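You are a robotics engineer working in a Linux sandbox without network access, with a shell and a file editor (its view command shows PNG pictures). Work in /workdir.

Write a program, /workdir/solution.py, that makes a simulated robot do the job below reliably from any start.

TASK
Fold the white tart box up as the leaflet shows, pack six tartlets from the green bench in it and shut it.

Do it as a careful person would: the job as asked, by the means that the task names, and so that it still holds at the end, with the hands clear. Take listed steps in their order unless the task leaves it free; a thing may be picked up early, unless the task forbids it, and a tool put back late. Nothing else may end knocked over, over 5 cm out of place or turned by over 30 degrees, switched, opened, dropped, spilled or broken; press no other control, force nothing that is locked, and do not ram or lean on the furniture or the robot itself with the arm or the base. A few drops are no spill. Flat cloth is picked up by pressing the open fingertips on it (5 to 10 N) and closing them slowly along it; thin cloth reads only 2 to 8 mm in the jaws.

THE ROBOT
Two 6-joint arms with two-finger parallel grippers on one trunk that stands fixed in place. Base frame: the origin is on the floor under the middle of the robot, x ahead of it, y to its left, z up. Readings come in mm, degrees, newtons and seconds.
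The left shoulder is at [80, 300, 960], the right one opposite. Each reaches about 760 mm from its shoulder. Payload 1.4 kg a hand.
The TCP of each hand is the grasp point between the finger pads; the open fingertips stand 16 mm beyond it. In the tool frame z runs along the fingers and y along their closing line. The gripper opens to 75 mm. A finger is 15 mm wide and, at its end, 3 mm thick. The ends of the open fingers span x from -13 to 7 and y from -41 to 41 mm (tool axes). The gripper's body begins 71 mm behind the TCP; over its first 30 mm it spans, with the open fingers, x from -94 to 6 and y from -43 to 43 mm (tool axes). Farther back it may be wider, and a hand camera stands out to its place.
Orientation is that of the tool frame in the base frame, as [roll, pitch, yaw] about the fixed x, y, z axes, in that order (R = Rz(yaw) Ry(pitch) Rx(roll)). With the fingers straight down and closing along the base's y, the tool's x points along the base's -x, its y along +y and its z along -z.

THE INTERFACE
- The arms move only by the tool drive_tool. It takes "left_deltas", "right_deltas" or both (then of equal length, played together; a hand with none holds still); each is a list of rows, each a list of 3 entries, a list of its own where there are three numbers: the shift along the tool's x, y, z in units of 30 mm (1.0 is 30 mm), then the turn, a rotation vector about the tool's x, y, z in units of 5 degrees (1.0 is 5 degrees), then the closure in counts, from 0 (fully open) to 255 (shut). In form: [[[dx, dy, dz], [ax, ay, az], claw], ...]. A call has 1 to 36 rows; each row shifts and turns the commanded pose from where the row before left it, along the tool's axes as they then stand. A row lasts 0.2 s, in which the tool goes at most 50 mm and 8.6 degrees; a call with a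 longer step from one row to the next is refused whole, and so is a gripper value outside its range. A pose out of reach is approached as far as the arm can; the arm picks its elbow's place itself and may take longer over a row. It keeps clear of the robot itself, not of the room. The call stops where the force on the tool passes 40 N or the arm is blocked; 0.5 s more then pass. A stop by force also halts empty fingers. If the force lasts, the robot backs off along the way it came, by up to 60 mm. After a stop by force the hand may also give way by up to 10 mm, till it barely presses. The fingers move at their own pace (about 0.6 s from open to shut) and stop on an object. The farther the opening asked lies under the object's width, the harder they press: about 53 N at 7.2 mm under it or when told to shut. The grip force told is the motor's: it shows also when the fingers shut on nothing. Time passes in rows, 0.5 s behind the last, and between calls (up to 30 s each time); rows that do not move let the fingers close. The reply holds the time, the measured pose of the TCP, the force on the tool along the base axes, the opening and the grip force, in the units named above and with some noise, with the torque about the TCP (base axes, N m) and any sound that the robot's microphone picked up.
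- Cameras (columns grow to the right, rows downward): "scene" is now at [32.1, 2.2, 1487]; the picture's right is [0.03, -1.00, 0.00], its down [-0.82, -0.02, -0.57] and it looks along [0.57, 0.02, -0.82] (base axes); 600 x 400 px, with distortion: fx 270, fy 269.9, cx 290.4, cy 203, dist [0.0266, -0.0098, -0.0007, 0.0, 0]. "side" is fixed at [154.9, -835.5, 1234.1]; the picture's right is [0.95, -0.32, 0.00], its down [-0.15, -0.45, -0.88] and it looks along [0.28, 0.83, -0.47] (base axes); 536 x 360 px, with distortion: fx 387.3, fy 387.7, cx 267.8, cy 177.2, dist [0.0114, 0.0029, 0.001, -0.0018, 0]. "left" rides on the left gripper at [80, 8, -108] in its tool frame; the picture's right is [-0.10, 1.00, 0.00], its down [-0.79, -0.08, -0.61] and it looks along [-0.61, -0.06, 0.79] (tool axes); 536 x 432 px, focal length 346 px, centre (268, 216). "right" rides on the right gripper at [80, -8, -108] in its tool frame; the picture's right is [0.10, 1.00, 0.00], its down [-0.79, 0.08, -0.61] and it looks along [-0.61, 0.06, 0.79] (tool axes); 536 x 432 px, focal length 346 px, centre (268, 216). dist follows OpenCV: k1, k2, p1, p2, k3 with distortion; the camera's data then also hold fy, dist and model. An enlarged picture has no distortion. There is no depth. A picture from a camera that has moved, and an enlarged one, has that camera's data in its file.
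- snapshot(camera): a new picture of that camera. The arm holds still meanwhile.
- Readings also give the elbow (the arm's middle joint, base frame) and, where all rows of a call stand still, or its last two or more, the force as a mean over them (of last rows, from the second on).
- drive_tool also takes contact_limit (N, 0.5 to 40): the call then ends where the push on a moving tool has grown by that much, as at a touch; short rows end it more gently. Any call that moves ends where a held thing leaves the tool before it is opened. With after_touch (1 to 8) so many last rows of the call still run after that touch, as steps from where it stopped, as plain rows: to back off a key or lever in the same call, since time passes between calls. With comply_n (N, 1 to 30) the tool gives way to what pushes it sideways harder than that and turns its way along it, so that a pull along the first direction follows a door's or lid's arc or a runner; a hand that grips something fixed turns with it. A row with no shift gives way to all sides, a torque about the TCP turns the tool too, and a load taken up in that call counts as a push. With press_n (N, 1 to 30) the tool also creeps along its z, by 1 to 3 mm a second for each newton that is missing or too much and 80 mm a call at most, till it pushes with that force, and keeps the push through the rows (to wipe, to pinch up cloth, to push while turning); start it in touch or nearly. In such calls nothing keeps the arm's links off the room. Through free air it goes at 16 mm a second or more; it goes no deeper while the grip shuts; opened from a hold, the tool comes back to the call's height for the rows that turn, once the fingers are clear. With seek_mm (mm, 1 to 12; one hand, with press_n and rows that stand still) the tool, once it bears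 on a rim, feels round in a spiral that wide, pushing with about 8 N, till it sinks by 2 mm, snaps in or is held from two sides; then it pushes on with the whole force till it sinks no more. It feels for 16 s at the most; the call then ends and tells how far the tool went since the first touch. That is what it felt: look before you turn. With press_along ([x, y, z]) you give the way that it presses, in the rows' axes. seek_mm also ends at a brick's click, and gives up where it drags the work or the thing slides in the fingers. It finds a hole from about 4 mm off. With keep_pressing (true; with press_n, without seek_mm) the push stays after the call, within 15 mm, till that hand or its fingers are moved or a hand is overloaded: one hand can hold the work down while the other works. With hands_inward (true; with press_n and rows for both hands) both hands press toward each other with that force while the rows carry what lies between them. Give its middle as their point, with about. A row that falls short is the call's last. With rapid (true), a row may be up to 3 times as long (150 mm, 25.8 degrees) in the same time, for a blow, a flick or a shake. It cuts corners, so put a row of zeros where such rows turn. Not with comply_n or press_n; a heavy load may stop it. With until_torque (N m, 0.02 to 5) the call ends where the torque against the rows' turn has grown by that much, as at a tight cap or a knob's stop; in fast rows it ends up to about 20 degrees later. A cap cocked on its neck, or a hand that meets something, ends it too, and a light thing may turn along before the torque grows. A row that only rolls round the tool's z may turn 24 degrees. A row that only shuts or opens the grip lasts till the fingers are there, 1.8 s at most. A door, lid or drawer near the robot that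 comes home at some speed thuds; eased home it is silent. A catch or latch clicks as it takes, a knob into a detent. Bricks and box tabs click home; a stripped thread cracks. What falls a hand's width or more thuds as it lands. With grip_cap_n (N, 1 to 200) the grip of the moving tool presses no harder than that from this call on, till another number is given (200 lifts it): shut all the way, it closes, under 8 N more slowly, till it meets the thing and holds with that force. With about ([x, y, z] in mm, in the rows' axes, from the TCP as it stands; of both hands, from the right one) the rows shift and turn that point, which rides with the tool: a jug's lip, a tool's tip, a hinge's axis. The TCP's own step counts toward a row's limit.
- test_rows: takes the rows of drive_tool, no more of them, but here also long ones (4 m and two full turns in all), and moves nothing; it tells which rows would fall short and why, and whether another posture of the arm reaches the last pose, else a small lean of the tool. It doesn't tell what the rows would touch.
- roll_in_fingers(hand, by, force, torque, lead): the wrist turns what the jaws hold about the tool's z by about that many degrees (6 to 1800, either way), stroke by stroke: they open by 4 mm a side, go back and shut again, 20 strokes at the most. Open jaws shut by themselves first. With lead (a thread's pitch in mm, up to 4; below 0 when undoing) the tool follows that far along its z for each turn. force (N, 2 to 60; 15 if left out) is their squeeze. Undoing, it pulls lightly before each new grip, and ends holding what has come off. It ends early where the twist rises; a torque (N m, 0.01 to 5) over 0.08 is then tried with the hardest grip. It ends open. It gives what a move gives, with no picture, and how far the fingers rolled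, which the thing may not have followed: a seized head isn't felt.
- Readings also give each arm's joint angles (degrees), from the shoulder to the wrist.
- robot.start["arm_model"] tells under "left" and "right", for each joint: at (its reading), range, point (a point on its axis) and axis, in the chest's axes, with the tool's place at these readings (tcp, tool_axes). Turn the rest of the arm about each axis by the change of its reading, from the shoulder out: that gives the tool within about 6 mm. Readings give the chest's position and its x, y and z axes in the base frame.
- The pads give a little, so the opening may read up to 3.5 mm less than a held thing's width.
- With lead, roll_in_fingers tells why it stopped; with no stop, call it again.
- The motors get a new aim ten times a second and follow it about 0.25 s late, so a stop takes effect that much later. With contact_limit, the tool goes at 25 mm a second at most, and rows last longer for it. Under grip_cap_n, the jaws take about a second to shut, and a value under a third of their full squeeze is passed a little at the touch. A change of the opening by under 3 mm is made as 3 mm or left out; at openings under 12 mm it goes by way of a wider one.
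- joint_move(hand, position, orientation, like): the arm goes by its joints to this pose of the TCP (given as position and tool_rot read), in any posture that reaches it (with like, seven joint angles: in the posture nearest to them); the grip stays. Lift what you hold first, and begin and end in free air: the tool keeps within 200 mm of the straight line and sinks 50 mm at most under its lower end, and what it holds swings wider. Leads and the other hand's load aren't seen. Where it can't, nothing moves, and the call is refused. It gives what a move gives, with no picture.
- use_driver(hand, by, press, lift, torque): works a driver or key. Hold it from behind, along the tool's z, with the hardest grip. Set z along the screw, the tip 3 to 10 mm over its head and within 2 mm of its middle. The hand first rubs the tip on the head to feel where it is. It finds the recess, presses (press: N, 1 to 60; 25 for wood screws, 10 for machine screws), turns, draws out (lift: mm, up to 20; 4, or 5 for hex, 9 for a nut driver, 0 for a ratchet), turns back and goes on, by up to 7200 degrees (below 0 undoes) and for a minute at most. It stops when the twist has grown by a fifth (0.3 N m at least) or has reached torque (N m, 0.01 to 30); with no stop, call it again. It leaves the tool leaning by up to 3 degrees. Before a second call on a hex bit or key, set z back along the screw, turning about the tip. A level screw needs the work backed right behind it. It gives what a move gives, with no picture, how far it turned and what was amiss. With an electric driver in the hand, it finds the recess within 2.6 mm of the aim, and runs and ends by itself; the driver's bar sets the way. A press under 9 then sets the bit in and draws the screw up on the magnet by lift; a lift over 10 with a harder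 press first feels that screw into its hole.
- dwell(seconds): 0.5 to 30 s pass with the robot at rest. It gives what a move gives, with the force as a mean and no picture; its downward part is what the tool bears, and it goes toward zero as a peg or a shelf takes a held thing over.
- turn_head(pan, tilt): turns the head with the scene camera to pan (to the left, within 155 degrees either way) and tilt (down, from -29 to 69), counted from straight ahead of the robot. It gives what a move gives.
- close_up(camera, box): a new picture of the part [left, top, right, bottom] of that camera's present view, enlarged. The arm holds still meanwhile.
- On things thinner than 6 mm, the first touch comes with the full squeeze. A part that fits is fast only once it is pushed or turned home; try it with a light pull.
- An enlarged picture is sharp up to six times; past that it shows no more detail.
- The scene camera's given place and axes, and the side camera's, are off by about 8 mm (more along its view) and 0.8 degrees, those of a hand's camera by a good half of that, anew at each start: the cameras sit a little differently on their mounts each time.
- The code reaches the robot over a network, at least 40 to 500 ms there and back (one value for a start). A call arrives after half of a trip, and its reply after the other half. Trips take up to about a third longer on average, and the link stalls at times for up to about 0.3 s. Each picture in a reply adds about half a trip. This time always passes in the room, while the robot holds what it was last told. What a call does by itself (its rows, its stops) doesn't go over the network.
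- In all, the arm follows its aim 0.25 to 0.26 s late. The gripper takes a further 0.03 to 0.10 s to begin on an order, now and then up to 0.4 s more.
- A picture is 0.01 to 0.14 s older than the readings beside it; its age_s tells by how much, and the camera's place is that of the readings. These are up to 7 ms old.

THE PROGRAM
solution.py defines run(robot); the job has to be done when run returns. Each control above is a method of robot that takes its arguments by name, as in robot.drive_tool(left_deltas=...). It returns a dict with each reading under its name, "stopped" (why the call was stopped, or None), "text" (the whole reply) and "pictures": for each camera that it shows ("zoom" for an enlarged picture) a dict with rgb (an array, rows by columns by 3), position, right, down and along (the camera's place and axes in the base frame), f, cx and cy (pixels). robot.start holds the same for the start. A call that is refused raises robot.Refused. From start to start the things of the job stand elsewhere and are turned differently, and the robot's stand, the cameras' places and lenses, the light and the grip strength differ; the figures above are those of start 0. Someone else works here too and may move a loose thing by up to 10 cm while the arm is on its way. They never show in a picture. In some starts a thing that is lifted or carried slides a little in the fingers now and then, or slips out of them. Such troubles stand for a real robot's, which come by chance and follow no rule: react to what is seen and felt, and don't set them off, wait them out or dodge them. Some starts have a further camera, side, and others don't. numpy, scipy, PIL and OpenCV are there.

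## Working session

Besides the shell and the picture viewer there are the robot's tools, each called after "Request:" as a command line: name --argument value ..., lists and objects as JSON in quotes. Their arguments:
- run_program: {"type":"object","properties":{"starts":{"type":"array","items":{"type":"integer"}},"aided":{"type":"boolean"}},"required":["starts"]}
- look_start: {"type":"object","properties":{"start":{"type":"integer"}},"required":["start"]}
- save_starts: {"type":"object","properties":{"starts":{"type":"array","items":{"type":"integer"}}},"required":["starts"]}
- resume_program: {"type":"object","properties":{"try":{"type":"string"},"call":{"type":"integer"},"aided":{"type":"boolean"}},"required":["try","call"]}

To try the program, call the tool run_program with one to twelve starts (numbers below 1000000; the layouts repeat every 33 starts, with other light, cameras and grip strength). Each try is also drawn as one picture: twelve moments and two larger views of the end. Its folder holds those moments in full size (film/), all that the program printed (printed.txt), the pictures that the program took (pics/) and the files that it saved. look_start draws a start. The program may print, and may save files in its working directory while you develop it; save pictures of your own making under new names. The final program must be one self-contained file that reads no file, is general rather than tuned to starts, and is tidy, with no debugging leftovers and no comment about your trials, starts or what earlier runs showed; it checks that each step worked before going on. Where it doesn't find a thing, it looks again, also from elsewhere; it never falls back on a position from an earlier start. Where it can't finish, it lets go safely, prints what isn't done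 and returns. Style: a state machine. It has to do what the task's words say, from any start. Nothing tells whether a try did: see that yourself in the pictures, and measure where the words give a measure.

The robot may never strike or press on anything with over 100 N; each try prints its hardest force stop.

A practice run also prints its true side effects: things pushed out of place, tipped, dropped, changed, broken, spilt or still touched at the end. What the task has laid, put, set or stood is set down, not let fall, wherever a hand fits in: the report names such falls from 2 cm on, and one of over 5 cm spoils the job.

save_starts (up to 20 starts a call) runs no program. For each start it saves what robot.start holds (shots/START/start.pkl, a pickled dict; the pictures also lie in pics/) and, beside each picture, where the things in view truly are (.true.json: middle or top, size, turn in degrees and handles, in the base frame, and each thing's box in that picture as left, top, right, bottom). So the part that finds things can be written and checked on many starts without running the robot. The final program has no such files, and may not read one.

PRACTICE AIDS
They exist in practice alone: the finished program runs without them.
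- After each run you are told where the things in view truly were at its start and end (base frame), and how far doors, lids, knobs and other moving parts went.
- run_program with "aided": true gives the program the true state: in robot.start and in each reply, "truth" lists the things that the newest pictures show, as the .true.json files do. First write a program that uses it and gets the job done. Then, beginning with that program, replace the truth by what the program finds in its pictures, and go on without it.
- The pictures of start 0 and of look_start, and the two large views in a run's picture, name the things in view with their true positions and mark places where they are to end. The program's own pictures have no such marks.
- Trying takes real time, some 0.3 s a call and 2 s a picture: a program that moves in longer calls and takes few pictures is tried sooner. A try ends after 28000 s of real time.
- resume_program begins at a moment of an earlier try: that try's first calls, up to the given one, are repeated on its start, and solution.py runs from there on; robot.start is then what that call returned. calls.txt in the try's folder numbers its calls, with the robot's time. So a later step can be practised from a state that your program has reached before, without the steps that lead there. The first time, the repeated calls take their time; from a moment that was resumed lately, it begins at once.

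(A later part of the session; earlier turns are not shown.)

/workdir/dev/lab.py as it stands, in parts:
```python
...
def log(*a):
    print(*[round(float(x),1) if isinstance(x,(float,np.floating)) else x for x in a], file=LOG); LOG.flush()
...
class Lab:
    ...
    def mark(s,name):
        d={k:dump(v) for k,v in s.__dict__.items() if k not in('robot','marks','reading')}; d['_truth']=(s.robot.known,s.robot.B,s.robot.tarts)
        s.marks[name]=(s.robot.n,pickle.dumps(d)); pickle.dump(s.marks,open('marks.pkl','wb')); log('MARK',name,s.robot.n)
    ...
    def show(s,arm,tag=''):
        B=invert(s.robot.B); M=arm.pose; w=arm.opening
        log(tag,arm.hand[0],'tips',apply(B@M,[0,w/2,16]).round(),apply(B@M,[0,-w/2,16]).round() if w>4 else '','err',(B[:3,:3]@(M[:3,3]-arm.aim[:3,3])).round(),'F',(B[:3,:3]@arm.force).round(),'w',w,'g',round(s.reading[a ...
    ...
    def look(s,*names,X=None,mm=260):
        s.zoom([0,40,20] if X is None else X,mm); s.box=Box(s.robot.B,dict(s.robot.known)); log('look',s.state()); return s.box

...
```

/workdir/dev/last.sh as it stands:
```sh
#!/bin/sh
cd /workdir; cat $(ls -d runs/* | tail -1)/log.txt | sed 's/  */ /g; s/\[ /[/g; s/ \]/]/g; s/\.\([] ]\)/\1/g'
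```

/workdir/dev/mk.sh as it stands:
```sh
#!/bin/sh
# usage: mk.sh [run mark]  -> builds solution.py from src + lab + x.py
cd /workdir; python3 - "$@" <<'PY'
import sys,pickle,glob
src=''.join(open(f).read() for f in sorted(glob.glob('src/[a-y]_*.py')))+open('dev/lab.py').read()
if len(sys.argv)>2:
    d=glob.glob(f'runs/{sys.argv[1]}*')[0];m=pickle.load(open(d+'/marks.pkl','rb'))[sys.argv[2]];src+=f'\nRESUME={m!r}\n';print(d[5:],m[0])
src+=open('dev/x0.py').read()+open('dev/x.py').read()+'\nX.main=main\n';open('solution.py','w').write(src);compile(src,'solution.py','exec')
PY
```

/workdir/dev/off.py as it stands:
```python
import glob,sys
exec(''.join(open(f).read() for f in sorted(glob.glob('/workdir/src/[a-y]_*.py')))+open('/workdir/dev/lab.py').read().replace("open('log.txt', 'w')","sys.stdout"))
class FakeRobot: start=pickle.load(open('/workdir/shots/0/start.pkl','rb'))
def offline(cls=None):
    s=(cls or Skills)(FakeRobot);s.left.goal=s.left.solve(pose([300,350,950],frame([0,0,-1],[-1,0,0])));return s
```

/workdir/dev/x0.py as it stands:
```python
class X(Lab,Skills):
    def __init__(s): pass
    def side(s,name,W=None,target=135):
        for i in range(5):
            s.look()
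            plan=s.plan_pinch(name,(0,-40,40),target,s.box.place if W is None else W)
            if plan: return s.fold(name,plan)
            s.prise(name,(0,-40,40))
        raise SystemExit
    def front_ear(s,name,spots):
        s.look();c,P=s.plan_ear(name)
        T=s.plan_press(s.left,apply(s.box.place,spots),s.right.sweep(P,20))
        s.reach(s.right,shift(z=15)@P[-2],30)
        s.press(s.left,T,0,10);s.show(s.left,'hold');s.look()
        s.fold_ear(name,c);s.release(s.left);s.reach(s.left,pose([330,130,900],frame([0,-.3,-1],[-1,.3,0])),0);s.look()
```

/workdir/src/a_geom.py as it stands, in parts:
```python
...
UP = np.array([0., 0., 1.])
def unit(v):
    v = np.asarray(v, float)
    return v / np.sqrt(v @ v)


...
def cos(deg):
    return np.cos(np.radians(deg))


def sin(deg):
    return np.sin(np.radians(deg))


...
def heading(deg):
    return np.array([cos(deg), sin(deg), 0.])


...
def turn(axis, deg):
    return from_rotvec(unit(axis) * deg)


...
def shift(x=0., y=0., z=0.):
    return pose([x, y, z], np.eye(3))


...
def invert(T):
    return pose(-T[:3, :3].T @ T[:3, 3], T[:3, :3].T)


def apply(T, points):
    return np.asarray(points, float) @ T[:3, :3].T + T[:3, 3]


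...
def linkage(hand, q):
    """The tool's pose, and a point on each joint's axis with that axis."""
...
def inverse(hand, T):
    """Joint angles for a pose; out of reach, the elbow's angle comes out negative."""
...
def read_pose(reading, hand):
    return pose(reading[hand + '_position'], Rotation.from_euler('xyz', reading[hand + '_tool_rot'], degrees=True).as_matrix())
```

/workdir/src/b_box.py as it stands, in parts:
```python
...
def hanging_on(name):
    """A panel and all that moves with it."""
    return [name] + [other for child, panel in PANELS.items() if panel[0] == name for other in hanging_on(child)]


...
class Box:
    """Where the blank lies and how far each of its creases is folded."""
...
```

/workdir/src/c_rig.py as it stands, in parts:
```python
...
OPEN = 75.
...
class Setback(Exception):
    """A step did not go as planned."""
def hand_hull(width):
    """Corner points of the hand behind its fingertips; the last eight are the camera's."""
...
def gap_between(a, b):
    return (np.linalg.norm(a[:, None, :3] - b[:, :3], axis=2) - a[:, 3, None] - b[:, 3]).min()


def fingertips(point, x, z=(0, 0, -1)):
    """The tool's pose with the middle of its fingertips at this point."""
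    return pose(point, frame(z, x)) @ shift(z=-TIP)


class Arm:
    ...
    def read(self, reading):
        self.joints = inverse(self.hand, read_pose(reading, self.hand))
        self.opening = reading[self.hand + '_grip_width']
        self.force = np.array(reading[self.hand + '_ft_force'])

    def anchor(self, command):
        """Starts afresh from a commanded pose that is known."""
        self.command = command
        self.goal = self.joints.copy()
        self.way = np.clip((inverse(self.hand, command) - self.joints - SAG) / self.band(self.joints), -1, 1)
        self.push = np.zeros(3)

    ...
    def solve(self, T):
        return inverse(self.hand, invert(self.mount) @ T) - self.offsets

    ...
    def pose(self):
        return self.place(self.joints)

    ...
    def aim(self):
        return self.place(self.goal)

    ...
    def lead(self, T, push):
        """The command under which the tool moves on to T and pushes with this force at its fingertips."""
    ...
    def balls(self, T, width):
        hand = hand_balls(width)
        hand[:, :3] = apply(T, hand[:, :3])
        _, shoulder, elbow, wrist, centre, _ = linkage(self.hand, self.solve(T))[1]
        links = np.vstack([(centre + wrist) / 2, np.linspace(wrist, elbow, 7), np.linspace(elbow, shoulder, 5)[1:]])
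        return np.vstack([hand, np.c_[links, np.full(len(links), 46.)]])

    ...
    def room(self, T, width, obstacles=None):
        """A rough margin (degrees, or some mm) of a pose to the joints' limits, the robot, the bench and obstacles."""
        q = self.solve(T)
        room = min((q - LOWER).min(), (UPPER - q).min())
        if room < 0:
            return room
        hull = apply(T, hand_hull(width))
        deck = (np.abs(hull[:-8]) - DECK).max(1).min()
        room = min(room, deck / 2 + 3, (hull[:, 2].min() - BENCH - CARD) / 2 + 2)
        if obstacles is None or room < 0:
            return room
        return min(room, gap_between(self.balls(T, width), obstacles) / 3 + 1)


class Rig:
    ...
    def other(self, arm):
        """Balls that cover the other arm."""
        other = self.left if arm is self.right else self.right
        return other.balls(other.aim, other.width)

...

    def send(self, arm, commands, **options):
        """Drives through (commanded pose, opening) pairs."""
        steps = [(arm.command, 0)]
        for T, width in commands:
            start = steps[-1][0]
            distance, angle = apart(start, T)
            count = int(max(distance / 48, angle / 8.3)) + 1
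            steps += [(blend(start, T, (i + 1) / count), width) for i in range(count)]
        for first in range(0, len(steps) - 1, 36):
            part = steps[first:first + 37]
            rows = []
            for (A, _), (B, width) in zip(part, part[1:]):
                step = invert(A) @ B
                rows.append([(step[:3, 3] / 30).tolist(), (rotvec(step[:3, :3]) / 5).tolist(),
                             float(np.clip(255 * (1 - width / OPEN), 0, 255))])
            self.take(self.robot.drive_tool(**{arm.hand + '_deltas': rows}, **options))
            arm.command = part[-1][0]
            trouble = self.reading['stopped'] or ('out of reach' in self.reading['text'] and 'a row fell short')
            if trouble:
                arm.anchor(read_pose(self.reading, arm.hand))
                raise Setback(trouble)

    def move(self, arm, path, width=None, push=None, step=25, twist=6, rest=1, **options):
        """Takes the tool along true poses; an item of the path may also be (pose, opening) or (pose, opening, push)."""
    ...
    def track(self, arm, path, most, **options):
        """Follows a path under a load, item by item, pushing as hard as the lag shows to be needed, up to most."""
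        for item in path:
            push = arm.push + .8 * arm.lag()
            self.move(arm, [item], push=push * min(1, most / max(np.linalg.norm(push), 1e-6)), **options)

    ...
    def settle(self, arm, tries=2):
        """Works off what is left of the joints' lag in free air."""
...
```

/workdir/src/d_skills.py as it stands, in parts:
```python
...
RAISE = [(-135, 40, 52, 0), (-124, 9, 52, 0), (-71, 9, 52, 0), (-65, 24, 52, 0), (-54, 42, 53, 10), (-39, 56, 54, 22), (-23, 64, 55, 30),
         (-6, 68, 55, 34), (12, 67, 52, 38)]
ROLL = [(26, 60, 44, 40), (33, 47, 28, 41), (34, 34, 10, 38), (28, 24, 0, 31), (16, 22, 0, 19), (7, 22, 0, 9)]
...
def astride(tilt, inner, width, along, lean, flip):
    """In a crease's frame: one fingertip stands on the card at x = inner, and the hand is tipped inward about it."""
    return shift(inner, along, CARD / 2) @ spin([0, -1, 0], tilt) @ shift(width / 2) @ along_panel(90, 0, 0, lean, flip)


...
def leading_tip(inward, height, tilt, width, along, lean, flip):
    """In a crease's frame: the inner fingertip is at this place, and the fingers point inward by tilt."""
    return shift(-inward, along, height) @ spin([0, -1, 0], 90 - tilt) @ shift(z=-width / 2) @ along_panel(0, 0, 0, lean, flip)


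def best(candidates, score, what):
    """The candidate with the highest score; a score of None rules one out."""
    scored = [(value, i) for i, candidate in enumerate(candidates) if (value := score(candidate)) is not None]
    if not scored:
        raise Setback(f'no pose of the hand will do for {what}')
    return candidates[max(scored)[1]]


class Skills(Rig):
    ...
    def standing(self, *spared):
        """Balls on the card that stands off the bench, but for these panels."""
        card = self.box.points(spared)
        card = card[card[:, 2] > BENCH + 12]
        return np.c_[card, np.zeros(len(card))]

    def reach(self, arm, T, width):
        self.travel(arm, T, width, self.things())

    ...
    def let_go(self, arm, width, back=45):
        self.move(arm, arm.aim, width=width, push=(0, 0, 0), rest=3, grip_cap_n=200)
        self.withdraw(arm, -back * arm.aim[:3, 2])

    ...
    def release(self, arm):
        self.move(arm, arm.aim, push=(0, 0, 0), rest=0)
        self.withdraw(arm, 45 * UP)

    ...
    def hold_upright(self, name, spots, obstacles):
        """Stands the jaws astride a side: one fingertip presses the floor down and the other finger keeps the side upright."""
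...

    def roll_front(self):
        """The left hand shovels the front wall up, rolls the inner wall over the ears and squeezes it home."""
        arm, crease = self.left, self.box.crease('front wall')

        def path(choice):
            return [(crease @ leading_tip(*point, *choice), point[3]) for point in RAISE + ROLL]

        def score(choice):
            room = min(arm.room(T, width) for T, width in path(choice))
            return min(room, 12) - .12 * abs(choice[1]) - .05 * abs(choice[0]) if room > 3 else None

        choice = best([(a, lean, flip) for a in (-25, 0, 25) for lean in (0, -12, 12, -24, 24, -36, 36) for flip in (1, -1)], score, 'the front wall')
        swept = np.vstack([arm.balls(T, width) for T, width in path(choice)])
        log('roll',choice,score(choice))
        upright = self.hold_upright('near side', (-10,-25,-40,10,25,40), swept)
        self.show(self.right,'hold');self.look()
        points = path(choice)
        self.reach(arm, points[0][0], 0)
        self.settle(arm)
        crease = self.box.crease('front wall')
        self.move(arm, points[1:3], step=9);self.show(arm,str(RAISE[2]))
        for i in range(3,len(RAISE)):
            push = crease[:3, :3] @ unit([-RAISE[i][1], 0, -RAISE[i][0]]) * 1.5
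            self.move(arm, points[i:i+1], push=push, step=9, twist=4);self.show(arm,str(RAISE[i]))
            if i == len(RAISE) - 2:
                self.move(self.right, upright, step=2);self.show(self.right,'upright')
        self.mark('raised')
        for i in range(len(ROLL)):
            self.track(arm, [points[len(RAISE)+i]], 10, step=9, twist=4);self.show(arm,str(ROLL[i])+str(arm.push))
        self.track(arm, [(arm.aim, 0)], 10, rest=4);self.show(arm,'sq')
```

```bash
cd /workdir
cat > dev/x.py <<'E'
def main(s):
    s.watch=('near side','far side','near front ear','far front ear','front wall','wall top','inner wall')
    L,R=s.left,s.right
    s.let_go(R,75,70);s.show(L,'free');s.look()
    s.move(L,L.aim,width=0,grip_cap_n=12,rest=4);s.show(L,'light')
    crease=s.box.crease('front wall');ob=s.other(R)
    C=[(a,r,t) for a in(-80,-65,-50,50,65,80) for r in range(0,360,30) for t in (0,10,20)]
    def P(c): return fingertips(apply(crease,[-4,c[0],56]),heading(c[1]),[0,sin(c[2]),-cos(c[2])])
    c=best(C,lambda c:min(R.room(P(c),0,ob),8)-.1*c[2]-.01*abs(c[0]),'x');log(c,R.room(P(c),0,ob),invert(s.box.place)@L.pose)
    T=P(c)
    s.reach(R,shift(z=30)@T,0);s.move(R,shift(z=6)@T);s.settle(R);s.show(R,'above');s.mark('above')
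    for f in(5,10,15,20,25,30):
        s.move(R,shift(z=-2)@T,push=(0,0,-f),rest=2);s.show(R,str(f))
    s.look(X=[0,-60,30],mm=130)
    s.release(R);s.show(L)
    s.let_go(s.left,40);s.look();s.mark('rolled')
E
dev/mk.sh 058 squeezed
```

```text
058_start0 175
```

Request:
resume_program --try "058_start0" --call 175 --aided true

```text
start 0: the program ran to its end; ended at 356 s after 4 calls; force stops 0; side effects: tart box front is still touched; tart box inner is still touched; picture: runs/059_start0/film.png
truly, at the start (base frame, mm): white tart box middle [441.0, -94.0, 751.0], turned 165.0 degrees; tartlet middle [388.0, 171.0, 760.0], turned -89.0 degrees; white tart box inside top [441.0, -96.0, 753.0], turned 165.0 degrees; tartlet middle [389.0, 295.0, 760.0], turned -41.0 degrees; tartlet middle [580.0, 150.0, 760.0], turned 87.0 degrees; tartlet middle [463.0, 152.0, 760.0], turned -25.0 degrees; tartlet middle [619.0, 256.0, 760.0], turned 123.0 degrees; tartlet middle [482.0, 294.0, 760.0], turned 22.0 degrees; white tart box right side middle [317.0, -60.0, 751.0], turned to 0.0 degrees (shut 90.0, open 0.0); white tart box right back ear middle [290.0, -160.0, 751.0], turned to 0.0 degrees (shut 90.0, open 0.0); white tart box right front ear middle [345.0, 41.0, 751.0], turned to -0.0 degrees (shut 90.0, open 0.0); white tart box back wall middle [414.0, -194.0, 751.0], turned to -0.0 degrees (shut 90.0, open 0.0); white tart box right lid wing middle [273.0, -261.0, 751.0], turned to 0.0 degrees (shut 90.0, open 0.0); white tart box front wall middle [468.0, 6.0, 751.0], turned to -0.0 degrees (shut 90.0, open 0.0); white tart box wall top middle [476.0, 33.0, 751.0], turned to -0.0 degrees (shut 90.0, open 0.0); white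 tart box inner wall middle [483.0, 59.0, 751.0], turned to -0.0 degrees (shut 90.0, open 0.0)
truly, at the end (base frame, mm): white tart box middle [368.0, -205.0, 752.0], turned 179.0 degrees; tartlet middle [388.0, 171.0, 760.0], turned -89.0 degrees; white tart box inside top [367.0, -207.0, 753.0], turned 179.0 degrees; tartlet middle [389.0, 295.0, 760.0], turned -41.0 degrees; tartlet middle [580.0, 150.0, 760.0], turned 87.0 degrees; tartlet middle [619.0, 256.0, 760.0], turned 123.0 degrees; tartlet middle [482.0, 294.0, 760.0], turned 22.0 degrees; white tart box wall top middle [368.0, -130.0, 802.0], turned to 57.7 degrees (shut 90.0, open 0.0); white tart box inner wall middle [368.0, -133.0, 780.0], turned to 120.8 degrees (shut 90.0, open 0.0); white tart box front wall middle [368.0, -127.0, 776.0], turned to 90.5 degrees (shut 90.0, open 0.0); white tart box right back ear middle [261.0, -307.0, 776.0], turned to -0.8 degrees (shut 90.0, open 0.0); white tart box right side middle [263.0, -204.0, 776.0], turned to 87.8 degrees (shut 90.0, open 0.0); white tart box back wall middle [366.0, -309.0, 752.0], turned to -0.0 degrees (shut 90.0, open 0.0); white tart box left side middle [472.0, -207.0, 776.0], turned to 87.8 degrees (shut 90.0, open 0.0); white tart box right lid wing middle [247.0, -410.0, 752.0], turned to 0.0 degrees (shut 90.0, open 0.0); white tart box lid middle [365.0, -408.0, 751.0], turned to 0.0 degrees (shut 90.0, open 0.0)
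truly, parts that move: white tart box right side turns from 90 (shut) to 0 (open) degrees: 0 at the start, 0 to 92 on the way, 87.8 at the end; white tart box right back ear turns from 90 (shut) to 0 (open) degrees: 0 at the start, -0.8 to 0 on the way, -0.8 at the end; white tart box right front ear turns from 90 (shut) to 0 (open) degrees: -0 at the start, -0 to -0 on the way, -0 at the end; white tart box back wall turns from 90 (shut) to 0 (open) degrees: -0 at the start, -0.4 to 0.1 on the way, -0 at the end; white tart box right lid wing turns from 90 (shut) to 0 (open) degrees: 0 at the start, 0 to 0 on the way, 0 at the end; white tart box front wall turns from 90 (shut) to 0 (open) degrees: -0 at the start, -0 to 90.6 on the way, 90.5 at the end; white tart box wall top turns from 90 (shut) to 0 (open) degrees: -0 at the start, -0 to 57.7 on the way, 57.7 at the end; white tart box inner wall turns from 90 (shut) to 0 (open) degrees: -0 at the start, -0 to 124 on the way, 120.8 at the end
```

```bash
cd /workdir; dev/last.sh
```

```text
free l tips [-6 -75 30] [-6 -67 30] err [-1 -1 -1] F [-5 6 -0] w 8.1 g 50 box[369 -206] y180 t0 ns=88 nfe=90 fw=91 wt=57 iw=122 fs=88 ffe=90
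look box[369 -206] y180 t0 ns=88 nfe=90 fw=91 wt=57 iw=122 fs=88 ffe=90
light l tips [-5 -77 30] [-5 -68 30] err [-0 -2 -1] F [-2 2 0] w 8.9 g 14 box[368 -206] y179 t0 ns=88 nfe=90 fw=90 wt=58 iw=121 fs=88 ffe=90
(50, 90, 0) -0.2 [[0.9 -0 -0.4 1.5]
 [-0 -1 0 -72.5]
 [-0.4 0 -0.9 44.7]
 [0 0 0 1]]
FAILED Setback('there is no clear way for the hand') ['main:904', 'reach:546', 'travel:490']
```

```bash
cd /workdir; cat > dev/t.py <<'E'
exec(open('/workdir/dev/off.py').read())
s=offline();s.box=Box(pose([370,-211,750],turn(UP,179)),{'near side':79,'far side':82,'near front ear':76,'far front ear':77,'inner wall':22})
L,R=s.left,s.right;crease=s.box.crease('front wall')
PATH=RAISE+[(24,62,44,46),(33,50,28,47),(36,38,12,46),(33,30,0,42),(5,30,0,9)]
for ch in [(a,l,1) for a in(0,35,55) for l in(12,24,34)]:
    P=[(crease@leading_tip(*p,*ch),p[3]) for p in PATH]
    sw=np.vstack([L.balls(T,w) for T,w in P[2:]])
    out=[]
    for side in('near side','far side'):
        ob=np.vstack([sw,s.standing(*hanging_on(side))])
        out.append(max((round(R.room(s.box.crease(side)@astride(8,-50,75,*c),75,ob),1),c) for c in [(a,l,f) for a in(-40,0,40) for l in(-40,-28,-14,0,14,28,40) for f in(1,-1)]))
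    ob=L.balls(*P[-1])
    def Q(c): return fingertips(apply(crease,[-4,c[0],56]),heading(c[1]),[0,sin(c[2]),-cos(c[2])])
    pr=[max((round(R.room(Q((a,r,t)),0,ob),1),a,r) for a in(-80,-60,-40) for r in range(0,360,30)) for t in(0,10)]
    print(ch,round(min(L.room(T,w) for T,w in P),1),out,pr)
E
python3 dev/t.py | sed 's/np.float64//g'
```

```text
(0, 12, 1) -31.3 [((11.2), (40, 28, -1)), ((6.9), (-40, -40, -1))] [((-1.4), -40, 330), ((-6.0), -40, 330)]
(0, 24, 1) 12.6 [((11.2), (40, 28, -1)), ((8.8), (-40, -40, -1))] [((-1.4), -40, 330), ((-4.2), -80, 90)]
(0, 34, 1) 6.5 [((9.8), (40, 28, -1)), ((11.1), (-40, -28, 1))] [((1.7), -80, 240), ((2.8), -80, 90)]
(35, 12, 1) 14.4 [((9.7), (40, 28, -1)), ((11.2), (-40, -28, 1))] [((-1.4), -40, 330), ((-4.5), -80, 210)]
(35, 24, 1) 12.6 [((8.2), (40, 28, -1)), ((11.7), (-40, -40, -1))] [((2.6), -80, 120), ((4.4), -80, 90)]
(35, 34, 1) 6.5 [((7.6), (40, 28, -1)), ((16.0), (-40, 14, 1))] [((11.0), -80, 240), ((12.7), -80, 90)]
(55, 12, 1) 14.7 [((8.0), (40, 28, -1)), ((11.2), (-40, -28, 1))] [((-0.0), -80, 120), ((0.5), -80, 90)]
(55, 24, 1) 12.6 [((7.8), (40, 40, 1)), ((16.6), (-40, 14, 1))] [((7.8), -80, 90), ((10.2), -80, 90)]
(55, 34, 1) 6.5 [((7.7), (40, 40, 1)), ((21.1), (-40, -14, 1))] [((14.0), -80, 240), ((19.1), -80, 240)]
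```

```bash
cd /workdir; python3 - <<'E'
import re
s=open('src/d_skills.py').read()
i=s.index('    def roll_front(self):')
s=s[:i]+'''    def roll_front(self):
        """The left hand shovels the front wall up, rolls the inner wall over the ears and squeezes the two together."""
        arm, crease = self.left, self.box.crease('front wall')

        def path(points, choice):
            return [(crease @ leading_tip(*point, *choice), point[3]) for point in points]

        def score(choice):
            room = min(arm.room(T, width) for T, width in path(RAISE + ROLL + SQUEEZE, choice))
            return min(room, 10) - .2 * abs(choice[1] - 27) if room > 3 else None

        choice = best([(55, lean, 1) for lean in (21, 24, 27, 30, 33, 36)], score, 'the front wall')
        log('roll',choice,score(choice))
        swept = np.vstack([arm.balls(*item) for item in path(RAISE + ROLL, choice)])
        upright = self.hold_upright('far side', (0, -20, -40), swept)
        self.show(self.right,'hold');self.look()
        crease = self.box.crease('front wall')
        items = path(RAISE, choice)
        self.reach(arm, items[0][0], 0)
        self.settle(arm)
        self.move(arm, items[1:3], step=9)
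        pushed = [(*item, crease[:3, :3] @ unit([-point[1], 0, -point[0]]) * 1.5) for item, point in zip(items, RAISE)]
        self.move(arm, pushed[3:-1], step=9, twist=4);self.show(arm,'up')
        self.move(self.right, upright, step=2);self.show(self.right,'upright')
        self.move(arm, pushed[-1:], step=9, twist=4);self.show(arm,'up')
        for item, point in zip(path(ROLL, choice), ROLL):
            for _ in range(4):
                self.track(arm, [item], 16, step=9, twist=4);self.show(arm,str(point)+str(arm.push))
                if arm.pose[2, 3] - arm.aim[2, 3] < 6 or point[2] > 20:
                    break
        self.move(arm, arm.aim, push=-4 * UP)
        self.move(self.right, self.right.aim, width=upright[1] + 7)
        for item in path(SQUEEZE, choice):
            self.move(arm, [item], step=9, rest=2);self.show(arm,'sq')
        self.move(arm, arm.aim, width=0, push=(0, 0, 0), rest=4, grip_cap_n=12)
        self.let_go(self.right, OPEN, 70);self.show(arm,'free')

    def press_top(self):
        arm, crease = self.right, self.box.crease('front wall')
        obstacles = self.other(arm)

        def place(choice):
            return fingertips(apply(crease, [-4, choice[0], 56]), crease[:3, :3] @ heading(choice[1]))

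        def score(choice):
            room = min(arm.room(shift(z=z) @ place(choice), 0, obstacles) for z in (0, 35))
            return min(room, 8) - .02 * abs(choice[0]) - 5 * abs(sin(choice[1])) if room > 2 else None

        choice = best([(a, roll) for a in (-40, -60, -80) for roll in range(0, 360, 30)], score, 'pressing the wall home')
        log(choice,score(choice))
        T = place(choice)
        self.reach(arm, shift(z=35) @ T, 0)
        self.move(arm, shift(z=7) @ T)
        self.settle(arm);self.show(arm,'above');self.mark('above')
        for f in(5,10,15,20,25,30):
            self.move(arm,shift(z=-2)@T,push=(0,0,-f),rest=2);self.show(arm,str(f))
'''
s=re.sub(r"ROLL = [^\n]*\n","""ROLL = [(24, 62, 44, 46), (33, 50, 28, 47), (35, 40, 12, 46), (32, 30, 0, 42)]
SQUEEZE = [(28, 31, 0, 32), (22, 31, 0, 25), (16, 30, 0, 18), (10, 30, 0, 10)]
""",s,count=1)
open('src/d_skills.py','w').write(s)
s=open('src/c_rig.py').read()
s=s.replace("""                arm.anchor(read_pose(self.reading, arm.hand))
                raise Setback(trouble)
""","""                goal, push = arm.goal, arm.push
                arm.anchor(read_pose(self.reading, arm.hand))
                if not (yielding and 'held thing left' in trouble):
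                    raise Setback(trouble)
                arm.goal, arm.push = goal, push
""").replace("def send(self, arm, commands, **options):","def send(self, arm, commands, yielding=False, **options):")
open('src/c_rig.py','w').write(s)
s=open('src/d_skills.py').read()
s=s.replace("self.move(arm, [item], step=9, rest=2);","self.move(arm, [item], step=9, rest=2, yielding=True);").replace("rest=4, grip_cap_n=12)","rest=4, grip_cap_n=12, yielding=True)").replace("self.track(arm, [item], 16, step=9, twist=4)","self.track(arm, [item], 16, step=9, twist=4, yielding=True)")
open('src/d_skills.py','w').write(s)
E
cat > dev/x.py <<'E'
def main(s):
    s.watch=('near side','far side','near front ear','far front ear','front wall','wall top','inner wall')
    s.roll_front();s.look();s.mark('squeezed')
    s.press_top()
    s.look(X=[0,-60,30],mm=130)
    s.release(s.right);s.show(s.left)
    s.let_go(s.left,40);s.look();s.mark('rolled')
E
dev/mk.sh 051 pre
```

```text
051_start0 142
```

Request:
resume_program --try "051_start0" --call 142 --aided true

```text
start 0: the program ran to its end; ended at 328 s after 17 calls; force stops 0; side effects: tart box is still touched; tart box inner is still touched; tart box left side is still touched; picture: runs/060_start0/film.png
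truly, at the start (base frame, mm): white tart box middle [441.0, -94.0, 751.0], turned 165.0 degrees; tartlet middle [388.0, 171.0, 760.0], turned -89.0 degrees; white tart box inside top [441.0, -96.0, 753.0], turned 165.0 degrees; tartlet middle [389.0, 295.0, 760.0], turned -41.0 degrees; tartlet middle [580.0, 150.0, 760.0], turned 87.0 degrees; tartlet middle [463.0, 152.0, 760.0], turned -25.0 degrees; tartlet middle [619.0, 256.0, 760.0], turned 123.0 degrees; tartlet middle [482.0, 294.0, 760.0], turned 22.0 degrees; white tart box right side middle [317.0, -60.0, 751.0], turned to 0.0 degrees (shut 90.0, open 0.0); white tart box right back ear middle [290.0, -160.0, 751.0], turned to 0.0 degrees (shut 90.0, open 0.0); white tart box right front ear middle [345.0, 41.0, 751.0], turned to -0.0 degrees (shut 90.0, open 0.0); white tart box back wall middle [414.0, -194.0, 751.0], turned to -0.0 degrees (shut 90.0, open 0.0); white tart box right lid wing middle [273.0, -261.0, 751.0], turned to 0.0 degrees (shut 90.0, open 0.0); white tart box front wall middle [468.0, 6.0, 751.0], turned to -0.0 degrees (shut 90.0, open 0.0); white tart box wall top middle [476.0, 33.0, 751.0], turned to -0.0 degrees (shut 90.0, open 0.0); white tart box inner wall middle [483.0, 59.0, 751.0], turned to -0.0 degrees (shut 90.0, open 0.0)
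truly, at the end (base frame, mm): white tart box middle [369.0, -213.0, 751.0], turned 179.0 degrees; tartlet middle [388.0, 171.0, 760.0], turned -89.0 degrees; white tart box inside top [369.0, -215.0, 753.0], turned 179.0 degrees; tartlet middle [580.0, 150.0, 760.0], turned 87.0 degrees; tartlet middle [463.0, 152.0, 760.0], turned -25.0 degrees; tartlet middle [619.0, 256.0, 760.0], turned 123.0 degrees; tartlet middle [482.0, 294.0, 760.0], turned 22.0 degrees; white tart box left side middle [472.0, -215.0, 776.0], turned to 92.0 degrees (shut 90.0, open 0.0); white tart box right front ear middle [290.0, -140.0, 781.0], turned to 96.4 degrees (shut 90.0, open 0.0); white tart box inner wall middle [370.0, -161.0, 804.0], turned to 76.7 degrees (shut 90.0, open 0.0); white tart box wall top middle [370.0, -136.0, 804.0], turned to 19.5 degrees (shut 90.0, open 0.0); white tart box front wall middle [370.0, -134.0, 776.0], turned to 90.6 degrees (shut 90.0, open 0.0); white tart box left front ear middle [444.0, -139.0, 775.0], turned to 90.1 degrees (shut 90.0, open 0.0); white tart box right side middle [261.0, -212.0, 776.0], turned to 79.9 degrees (shut 90.0, open 0.0); white tart box left back ear middle [475.0, -318.0, 776.0], turned to -9.5 degrees (shut 90.0, open 0.0); white tart box back wall middle [367.0, -317.0, 751.0], turned to 0.0 degrees (shut 90.0, open 0.0)
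truly, parts that move: white tart box right side turns from 90 (shut) to 0 (open) degrees: 0 at the start, 0 to 79.9 on the way, 79.9 at the end; white tart box right back ear turns from 90 (shut) to 0 (open) degrees: 0 at the start, -1 to 0 on the way, -1 at the end; white tart box right front ear turns from 90 (shut) to 0 (open) degrees: -0 at the start, -0 to 96.8 on the way, 96.4 at the end; white tart box back wall turns from 90 (shut) to 0 (open) degrees: -0 at the start, -0 to -0 on the way, 0 at the end; white tart box right lid wing turns from 90 (shut) to 0 (open) degrees: 0 at the start, 0 to 0 on the way, 0 at the end; white tart box front wall turns from 90 (shut) to 0 (open) degrees: -0 at the start, -0 to 90.6 on the way, 90.6 at the end; white tart box wall top turns from 90 (shut) to 0 (open) degrees: -0 at the start, -0.2 to 20.6 on the way, 19.5 at the end; white tart box inner wall turns from 90 (shut) to 0 (open) degrees: -0 at the start, -0 to 76.7 on the way, 76.7 at the end
```

```bash
cd /workdir; dev/last.sh
```

```text
roll (55, 27, 1) 10.0
hold (0, 0, 1) 12.0
hold r tips [-124 -1 9] [-51 -1 -1] err [3 -1 -2] F [-3 -1 18] w 74.4 g 0 box[370 -211] y179 t0 ns=79 nfe=76 iw=22 fs=82 ffe=77
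look box[370 -211] y179 t0 ns=79 nfe=76 iw=22 fs=82 ffe=77
up l tips [50 -103 45] [50 -84 73] err [-5 1 4] F [4 -8 4] w 33.7 g 0 box[370 -211] y179 t0 ns=75 nfe=85 fw=76 wt=6 iw=32 fs=78 ffe=86
upright r tips [-108 -3 8] [-54 -4 1] err [-0 -1 0] F [-9 1 10] w 54.4 g 4 box[369 -213] y179 t0 ns=75 nfe=85 fw=75 wt=5 iw=31 fs=92 ffe=89
up l tips [49 -88 45] [49 -67 74] err [-5 3 6] F [4 -7 4] w 36.6 g 0 box[369 -213] y179 t0 ns=75 nfe=90 fw=90 wt=5 iw=31 fs=92 ffe=90
(24, 62, 44, 46)[-0.3 -0.4 -0.3] l tips [49 -90 40] [49 -58 73] err [-5 -0 9] F [1 -7 -1] w 46.2 g 0 box[369 -213] y179 t0 ns=76 nfe=93 fw=91 wt=11 iw=42 fs=92 ffe=90
(33, 50, 28, 47)[1.1 -4 -4.5] l tips [45 -77 41] [45 -37 65] err [-9 11 12] F [4 -12 7] w 46.2 g 0 box[369 -213] y179 t0 ns=78 nfe=97 fw=91 wt=21 iw=60 fs=92 ffe=90
(35, 40, 12, 46)[0.4 -2.4 -4.4] l tips [45 -77 44] [45 -32 56] err [-9 13 13] F [4 -11 7] w 46.2 g 0 box[369 -213] y179 t0 ns=80 nfe=96 fw=91 wt=20 iw=75 fs=92 ffe=90
 !! left hand out of reach, approached as far as the arm can: row 1 (row 1: the arm would meet the robot's body; short by 12.0 mm and 2.0 degrees)
FAILED Setback('a row fell short') ['main:926', 'roll_front:812', 'track:443', 'move:437', 'send:412']
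```

```bash
cd /workdir; grep -rhoE "the arm would meet[a-z' ]*|would [a-z' ]*" runs/*/log.txt runs/*/printed.txt 2>/dev/null | sort | uniq -c; grep -rl "would meet" runs/*/log.txt runs/*/printed.txt; tail -3 runs/060_start0/calls.txt | cut -c1-600; cat > dev/t.py <<'E'
exec(open('/workdir/dev/off.py').read())
s=offline();s.box=Box(pose([369,-213,750],turn(UP,179)),{})
L,R=s.left,s.right;crease=s.box.crease('front wall')
T=crease@leading_tip(35,40,12,46,55,27,1);Rr=s.box.crease('far side')@astride(8,-50,54,0,0,1)
for p in[(0,0,0),(0,2.4,-4.4),(0,2,-8)]:
    C=L.lead(T,np.array(p,float));h=apply(C,hand_hull(46));print(C[:3,3],h[:-8].min(0),h[-8:].min(0),gap_between(L.balls(C,46),R.balls(Rr,54)),linkage('left',inverse('left',C))[1][2:5])
print(Rr,linkage('right',R.solve(Rr))[1][2:5])
E
python3 dev/t.py
```

```text
     12 the arm would meet the other arm
     27 the arm would meet the robot's b
     12 the arm would meet the robot's body
      5 would fall short
runs/014_start0/log.txt
runs/015_start0/log.txt
runs/016_start0/log.txt
runs/031_start0/log.txt
runs/033_start0/log.txt
runs/034_start0/log.txt
runs/036_start0/log.txt
runs/060_start0/log.txt
157 325.8 s drive_tool
158 327.5 s drive_tool
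159 328.4 s drive_tool
[ 311.9 -150.5  795. ] [ 229.3 -188.1  828.8] [ 166.  -165.7  822. ] 33.76856884089024 [[ 156.4  112.5 1142.5]
 [ 258.5  -86.3 1025.7]
 [ 272.5 -113.5  958.3]]
[ 300.6 -114.6  766.8] [ 227.9 -159.8  810.1] [ 158.6 -135.5  804.9] 30.2254509095453 [[ 160.4  108.2 1136.3]
 [ 260.8  -83.4 1006.7]
 [ 270.2 -101.5  935.6]]
[ 292.1 -103.3  752.9] [ 225.8 -150.6  799.5] [ 152.6 -125.5  796.6] 32.70267786006973 [[ 161.9  104.8 1132.1]
 [ 260.   -83.   995.3]
 [ 267.6  -97.6  923.1]]
[[   0.     1.     0.1  447. ]
 [   1.    -0.    -0.  -214.4]
 [   0.     0.1   -1.   772.4]
 [   0.     0.     0.     1. ]] [[ 226.6 -280.7 1178.8]
 [ 412.9 -259.1 1010.3]
 [ 423.1 -258.   937. ]]
```

```bash
cd /workdir; sed -i 's/deck = (np.abs(hull\[:-8\]) - DECK)/deck = (np.abs(hull) - DECK)/' src/c_rig.py; cat > dev/t.py <<'E'
exec(open('/workdir/dev/off.py').read())
for x0,y0 in((365,-215),(403,-215),(365,-190),(403,-190)):
  s=offline();s.box=Box(pose([x0,y0,750],turn(UP,180)),{'near side':79,'far side':82,'near front ear':76,'far front ear':77,'inner wall':22})
  L,R=s.left,s.right;crease=s.box.crease('front wall');print(x0,y0)
  for ch in [(a,l,1) for a in(45,60,72) for l in(6,12,18,24)]:
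    P=[(crease@leading_tip(*p,*ch),p[3]) for p in RAISE+ROLL+SQUEEZE]
    ob=L.balls(*P[-1]);r=min(L.room(T,w) for T,w in P)
    if r<7: continue
    def Q(c): return fingertips(apply(crease,[-4,c[0],56]),heading(c[1]),[sin(c[2]),0,-cos(c[2])])
    pr=[max((round(R.room(Q((a,r,t)),0,ob),1),a,r) for a in(-85,-70) for r in range(0,360,30)) for t in(0,-8)]
    print(' ',ch,round(r,1),pr)
E
python3 dev/t.py | sed 's/np.float64//g'
```

```text
365 -215
  (45, 12, 1) 14.7 [((-1.7), -85, 120), ((3.0), -85, 120)]
  (45, 18, 1) 13.5 [((3.5), -85, 120), ((8.2), -85, 120)]
  (45, 24, 1) 8.4 [((7.9), -85, 120), ((12.0), -85, 120)]
  (60, 6, 1) 12.0 [((-1.6), -85, 120), ((3.1), -85, 120)]
  (60, 12, 1) 11.8 [((3.1), -85, 120), ((7.9), -85, 120)]
  (72, 6, 1) 12.3 [((2.3), -85, 120), ((7.0), -85, 120)]
403 -215
  (45, 18, 1) 13.5 [((3.5), -85, 120), ((5.5), -85, 120)]
  (45, 24, 1) 12.6 [((7.9), -85, 120), ((10.5), -85, 90)]
  (60, 18, 1) 13.8 [((7.7), -85, 120), ((9.0), -85, 90)]
  (60, 24, 1) 12.6 [((11.3), -85, 120), ((13.1), -85, 90)]
  (72, 12, 1) 12.7 [((7.1), -85, 120), ((6.8), -85, 90)]
  (72, 18, 1) 13.8 [((10.1), -85, 120), ((10.5), -85, 90)]
  (72, 24, 1) 12.6 [((14.1), -85, 120), ((13.8), -85, 90)]
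365 -190
  (45, 6, 1) 15.3 [((-0.4), -70, 330), ((-1.8), -85, 120)]
  (45, 12, 1) 14.7 [((-0.4), -70, 330), ((3.0), -85, 120)]
  (45, 18, 1) 13.5 [((3.5), -85, 120), ((8.2), -85, 120)]
  (45, 24, 1) 8.4 [((7.9), -85, 120), ((12.0), -85, 120)]
  (60, 6, 1) 15.3 [((-0.4), -70, 330), ((3.1), -85, 120)]
  (60, 12, 1) 11.8 [((3.1), -85, 120), ((7.9), -85, 120)]
  (72, 6, 1) 12.3 [((2.3), -85, 120), ((7.0), -85, 120)]
403 -190
  (45, 12, 1) 14.7 [((-1.7), -85, 120), ((3.0), -85, 120)]
  (45, 18, 1) 13.8 [((3.5), -85, 120), ((7.3), -85, 120)]
  (45, 24, 1) 12.6 [((7.9), -85, 120), ((10.5), -85, 90)]
  (60, 6, 1) 12.4 [((-1.6), -85, 120), ((1.9), -85, 120)]
  (60, 12, 1) 14.7 [((3.1), -85, 120), ((5.1), -85, 120)]
  (60, 18, 1) 13.8 [((7.7), -85, 120), ((10.0), -85, 90)]
  (60, 24, 1) 12.6 [((11.3), -85, 120), ((12.0), -70, 120)]
  (72, 6, 1) 15.3 [((2.3), -85, 120), ((3.9), -85, 90)]
  (72, 12, 1) 14.7 [((7.1), -85, 120), ((8.4), -85, 90)]
  (72, 18, 1) 13.8 [((10.6), -85, 120), ((10.9), -85, 90)]
  (72, 24, 1) 12.6 [((14.1), -85, 120), ((13.6), -70, 120)]
```

```bash
cd /workdir; python3 - <<'E'
s=open('src/d_skills.py').read()
s=s.replace("- .2 * abs(choice[1] - 27) if","- .2 * abs(choice[1] - 21) if").replace("[(55, lean, 1) for lean in (21, 24, 27, 30, 33, 36)]","[(47, lean, 1) for lean in (15, 18, 21, 24, 27, 30)]")
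s=s.replace("""crease[:3, :3] @ heading(choice[1]))""","""crease[:3, :3] @ heading(choice[1]),
                              crease[:3, :3] @ [0, sin(choice[2]), -cos(choice[2])])""")
s=s.replace("- 5 * abs(sin(choice[1])) if","- 3 * abs(sin(choice[1])) - .2 * choice[2] if").replace("[(a, roll) for a in (-40, -60, -80) for roll in range(0, 360, 30)]","[(a, roll, lean) for a in (-55, -70, -85) for roll in range(0, 360, 30) for lean in (0, 8)]")
open('src/d_skills.py','w').write(s)
E
dev/mk.sh 051 pre
```

```text
051_start0 142
```

Request:
resume_program --try "051_start0" --call 142 --aided true

```text
start 0: the program ran to its end; ended at 347 s after 30 calls; force stops 0; side effects: tart box front is still touched; tart box inner is still touched; picture: runs/061_start0/film.png
truly, at the start (base frame, mm): white tart box middle [441.0, -94.0, 751.0], turned 165.0 degrees; tartlet middle [388.0, 171.0, 760.0], turned -89.0 degrees; white tart box inside top [441.0, -96.0, 753.0], turned 165.0 degrees; tartlet middle [389.0, 295.0, 760.0], turned -41.0 degrees; tartlet middle [580.0, 150.0, 760.0], turned 87.0 degrees; tartlet middle [463.0, 152.0, 760.0], turned -25.0 degrees; tartlet middle [619.0, 256.0, 760.0], turned 123.0 degrees; tartlet middle [482.0, 294.0, 760.0], turned 22.0 degrees; white tart box right side middle [317.0, -60.0, 751.0], turned to 0.0 degrees (shut 90.0, open 0.0); white tart box right back ear middle [290.0, -160.0, 751.0], turned to 0.0 degrees (shut 90.0, open 0.0); white tart box right front ear middle [345.0, 41.0, 751.0], turned to -0.0 degrees (shut 90.0, open 0.0); white tart box back wall middle [414.0, -194.0, 751.0], turned to -0.0 degrees (shut 90.0, open 0.0); white tart box right lid wing middle [273.0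, -261.0, 751.0], turned to 0.0 degrees (shut 90.0, open 0.0); white tart box front wall middle [468.0, 6.0, 751.0], turned to -0.0 degrees (shut 90.0, open 0.0); white tart box wall top middle [476.0, 33.0, 751.0], turned to -0.0 degrees (shut 90.0, open 0.0); white tart box inner wall middle [483.0, 59.0, 751.0], turned to -0.0 degrees (shut 90.0, open 0.0)
truly, at the end (base frame, mm): white tart box middle [367.0, -214.0, 752.0], turned 179.0 degrees; tartlet middle [388.0, 171.0, 760.0], turned -89.0 degrees; white tart box inside top [367.0, -215.0, 753.0], turned 179.0 degrees; tartlet middle [389.0, 295.0, 760.0], turned -41.0 degrees; tartlet middle [580.0, 150.0, 760.0], turned 87.0 degrees; tartlet middle [463.0, 152.0, 760.0], turned -25.0 degrees; tartlet middle [619.0, 256.0, 760.0], turned 123.0 degrees; tartlet middle [482.0, 294.0, 760.0], turned 22.0 degrees; white tart box right front ear middle [292.0, -137.0, 777.0], turned to 89.9 degrees (shut 90.0, open 0.0); white tart box wall top middle [368.0, -137.0, 803.0], turned to 43.6 degrees (shut 90.0, open 0.0); white tart box inner wall middle [368.0, -145.0, 782.0], turned to 123.4 degrees (shut 90.0, open 0.0); white tart box front wall middle [368.0, -135.0, 776.0], turned to 90.5 degrees (shut 90.0, open 0.0); white tart box left side middle [472.0, -215.0, 776.0], turned to 87.4 degrees (shut 90.0, open 0.0); white tart box right side middle [262.0, -212.0, 776.0], turned to 87.4 degrees (shut 90.0, open 0.0); white tart box left front ear middle [444.0, -139.0, 777.0], turned to 89.9 degrees (shut 90.0, open 0.0); white tart box left back ear middle [476.0, -318.0, 776.0], turned to -9.5 degrees (shut 90.0, open 0.0)
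truly, parts that move: white tart box right side turns from 90 (shut) to 0 (open) degrees: 0 at the start, 0 to 87.4 on the way, 87.4 at the end; white tart box right back ear turns from 90 (shut) to 0 (open) degrees: 0 at the start, -1 to 0 on the way, -1 at the end; white tart box right front ear turns from 90 (shut) to 0 (open) degrees: -0 at the start, -0 to 96.4 on the way, 89.9 at the end; white tart box back wall turns from 90 (shut) to 0 (open) degrees: -0 at the start, -0 to -0 on the way, 0 at the end; white tart box right lid wing turns from 90 (shut) to 0 (open) degrees: 0 at the start, 0 to 0 on the way, 0 at the end; white tart box front wall turns from 90 (shut) to 0 (open) degrees: -0 at the start, -0 to 90.6 on the way, 90.5 at the end; white tart box wall top turns from 90 (shut) to 0 (open) degrees: -0 at the start, -0.2 to 43.6 on the way, 43.6 at the end; white tart box inner wall turns from 90 (shut) to 0 (open) degrees: -0 at the start, -0 to 124.5 on the way, 123.4 at the end
```

```bash
cd /workdir; dev/last.sh
```

```text
roll (47, 21, 1) 10.0
hold (0, 0, 1) 8.7
hold r tips [-125 0 9] [-51 -0 -1] err [3 -0 -2] F [-2 -0 19] w 74.4 g 0 box[370 -211] y179 t0 ns=79 nfe=76 iw=22 fs=82 ffe=77
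look box[370 -211] y179 t0 ns=79 nfe=76 iw=22 fs=82 ffe=77
up l tips [44 -106 42] [44 -87 70] err [-3 -2 0] F [4 -8 4] w 33.7 g 0 box[370 -211] y179 t0 ns=75 nfe=85 fw=74 wt=6 iw=32 fs=78 ffe=86
upright r tips [-108 -4 8] [-56 -4 1] err [0 -0 0] F [-8 1 11] w 53.3 g 2 box[368 -214] y179 t0 ns=75 nfe=84 fw=73 wt=5 iw=30 fs=92 ffe=89
up l tips [39 -90 45] [40 -68 74] err [-5 2 5] F [4 -8 4] w 36.6 g 0 box[368 -214] y179 t0 ns=75 nfe=89 fw=88 wt=5 iw=30 fs=92 ffe=90
(24, 62, 44, 46)[-0.3 -1.1 -0.7] l tips [39 -88 38] [40 -56 70] err [-6 2 6] F [1 -7 0] w 45.9 g 0 box[368 -214] y179 t0 ns=76 nfe=94 fw=91 wt=12 iw=45 fs=92 ffe=90
(33, 50, 28, 47)[0.1 -1.2 -2] l tips [37 -83 42] [37 -43 65] err [-8 6 13] F [5 -12 6] w 45.9 g 0 box[368 -214] y179 t0 ns=77 nfe=96 fw=91 wt=20 iw=57 fs=92 ffe=90
(35, 40, 12, 46)[0.3 -1.7 -4.3] l tips [35 -79 44] [35 -35 56] err [-10 12 13] F [5 -12 6] w 45.9 g 0 box[368 -214] y179 t0 ns=79 nfe=96 fw=91 wt=19 iw=75 fs=92 ffe=90
(35, 40, 12, 46)[-0.1 -1 -5.7] l tips [35 -80 42] [35 -35 54] err [-9 12 11] F [2 -8 8] w 46.2 g 1 box[368 -214] y179 t0 ns=80 nfe=96 fw=91 wt=19 iw=78 fs=92 ffe=90
(35, 40, 12, 46)[-0.6 -0.5 -6.8] l tips [36 -81 40] [36 -36 51] err [-9 10 8] F [0 -7 7] w 46.2 g 1 box[368 -214] y179 t0 ns=80 nfe=96 fw=90 wt=18 iw=82 fs=92 ffe=90
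(35, 40, 12, 46)[-1.4 0.1 -7.3] l tips [37 -85 31] [37 -40 42] err [-8 7 -0] F [-1 -3 6] w 46.2 g 1 box[368 -214] y179 t0 ns=82 nfe=92 fw=90 wt=17 iw=97 fs=92 ffe=90
(32, 30, 0, 42)[-2.2 0.7 -6.1] l tips [40 -79 32] [40 -38 34] err [-5 12 2] F [3 -11 6] w 41.1 g 4 box[368 -214] y179 t0 ns=82 nfe=90 fw=90 wt=18 iw=106 fs=92 ffe=90
sq l tips [39 -78 31] [39 -45 32] err [-6 8 -1] F [2 -7 4] w 32.6 g 7 box[368 -214] y179 t0 ns=84 nfe=90 fw=90 wt=18 iw=115 fs=85 ffe=90
sq l tips [39 -77 32] [38 -51 33] err [-6 8 0] F [-8 13 2] w 25.9 g 7 box[368 -214] y179 t0 ns=85 nfe=90 fw=90 wt=22 iw=119 fs=85 ffe=90
sq l tips [36 -78 32] [36 -59 33] err [-8 7 1] F [-8 13 3] w 18.9 g 11 box[367 -214] y179 t0 ns=86 nfe=90 fw=90 wt=27 iw=124 fs=86 ffe=90
sq l tips [36 -78 32] [36 -65 32] err [-8 5 1] F [-5 11 2] w 12.6 g 22 box[367 -214] y179 t0 ns=87 nfe=90 fw=90 wt=42 iw=124 fs=87 ffe=90
free l tips [35 -78 33] [35 -65 33] err [-8 5 1] F [-5 10 -1] w 12.6 g 11 box[367 -214] y179 t0 ns=87 nfe=90 fw=90 wt=44 iw=123 fs=87 ffe=90
look box[367 -214] y179 t0 ns=87 nfe=90 fw=90 wt=44 iw=123 fs=87 ffe=90
MARK squeezed 172
(-85, 0, 8) 4.1
FAILED Setback('there is no clear way for the hand') ['main:928', 'press_top:837', 'reach:550', 'travel:493']
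```

```bash
cd /workdir; python3 - <<'E'
s=open('src/d_skills.py').read()
s=s.replace("""        T = place(choice)
        self.reach(arm, shift(z=35) @ T, 0)""","""        T = place(choice)
        self.move(arm, arm.aim, width=0, rest=2)
        self.reach(arm, shift(z=35) @ T, 0)""")
open('src/d_skills.py','w').write(s)
E
cat > dev/x.py <<'E'
def main(s):
    s.watch=('near side','far side','near front ear','far front ear','front wall','wall top','inner wall')
    L=s.left
    s.move(L,L.aim,width=0,rest=4,grip_cap_n=200,yielding=True);s.show(L,'hard')
    s.move(L,L.aim,width=0,rest=4,grip_cap_n=12,yielding=True);s.show(L,'light')
    s.press_top()
    s.look(X=[0,-60,30],mm=130)
    s.release(s.right);s.show(s.left)
    s.let_go(s.left,40);s.look();s.mark('rolled')
E
dev/mk.sh 061 squeezed
```

```text
061_start0 172
```

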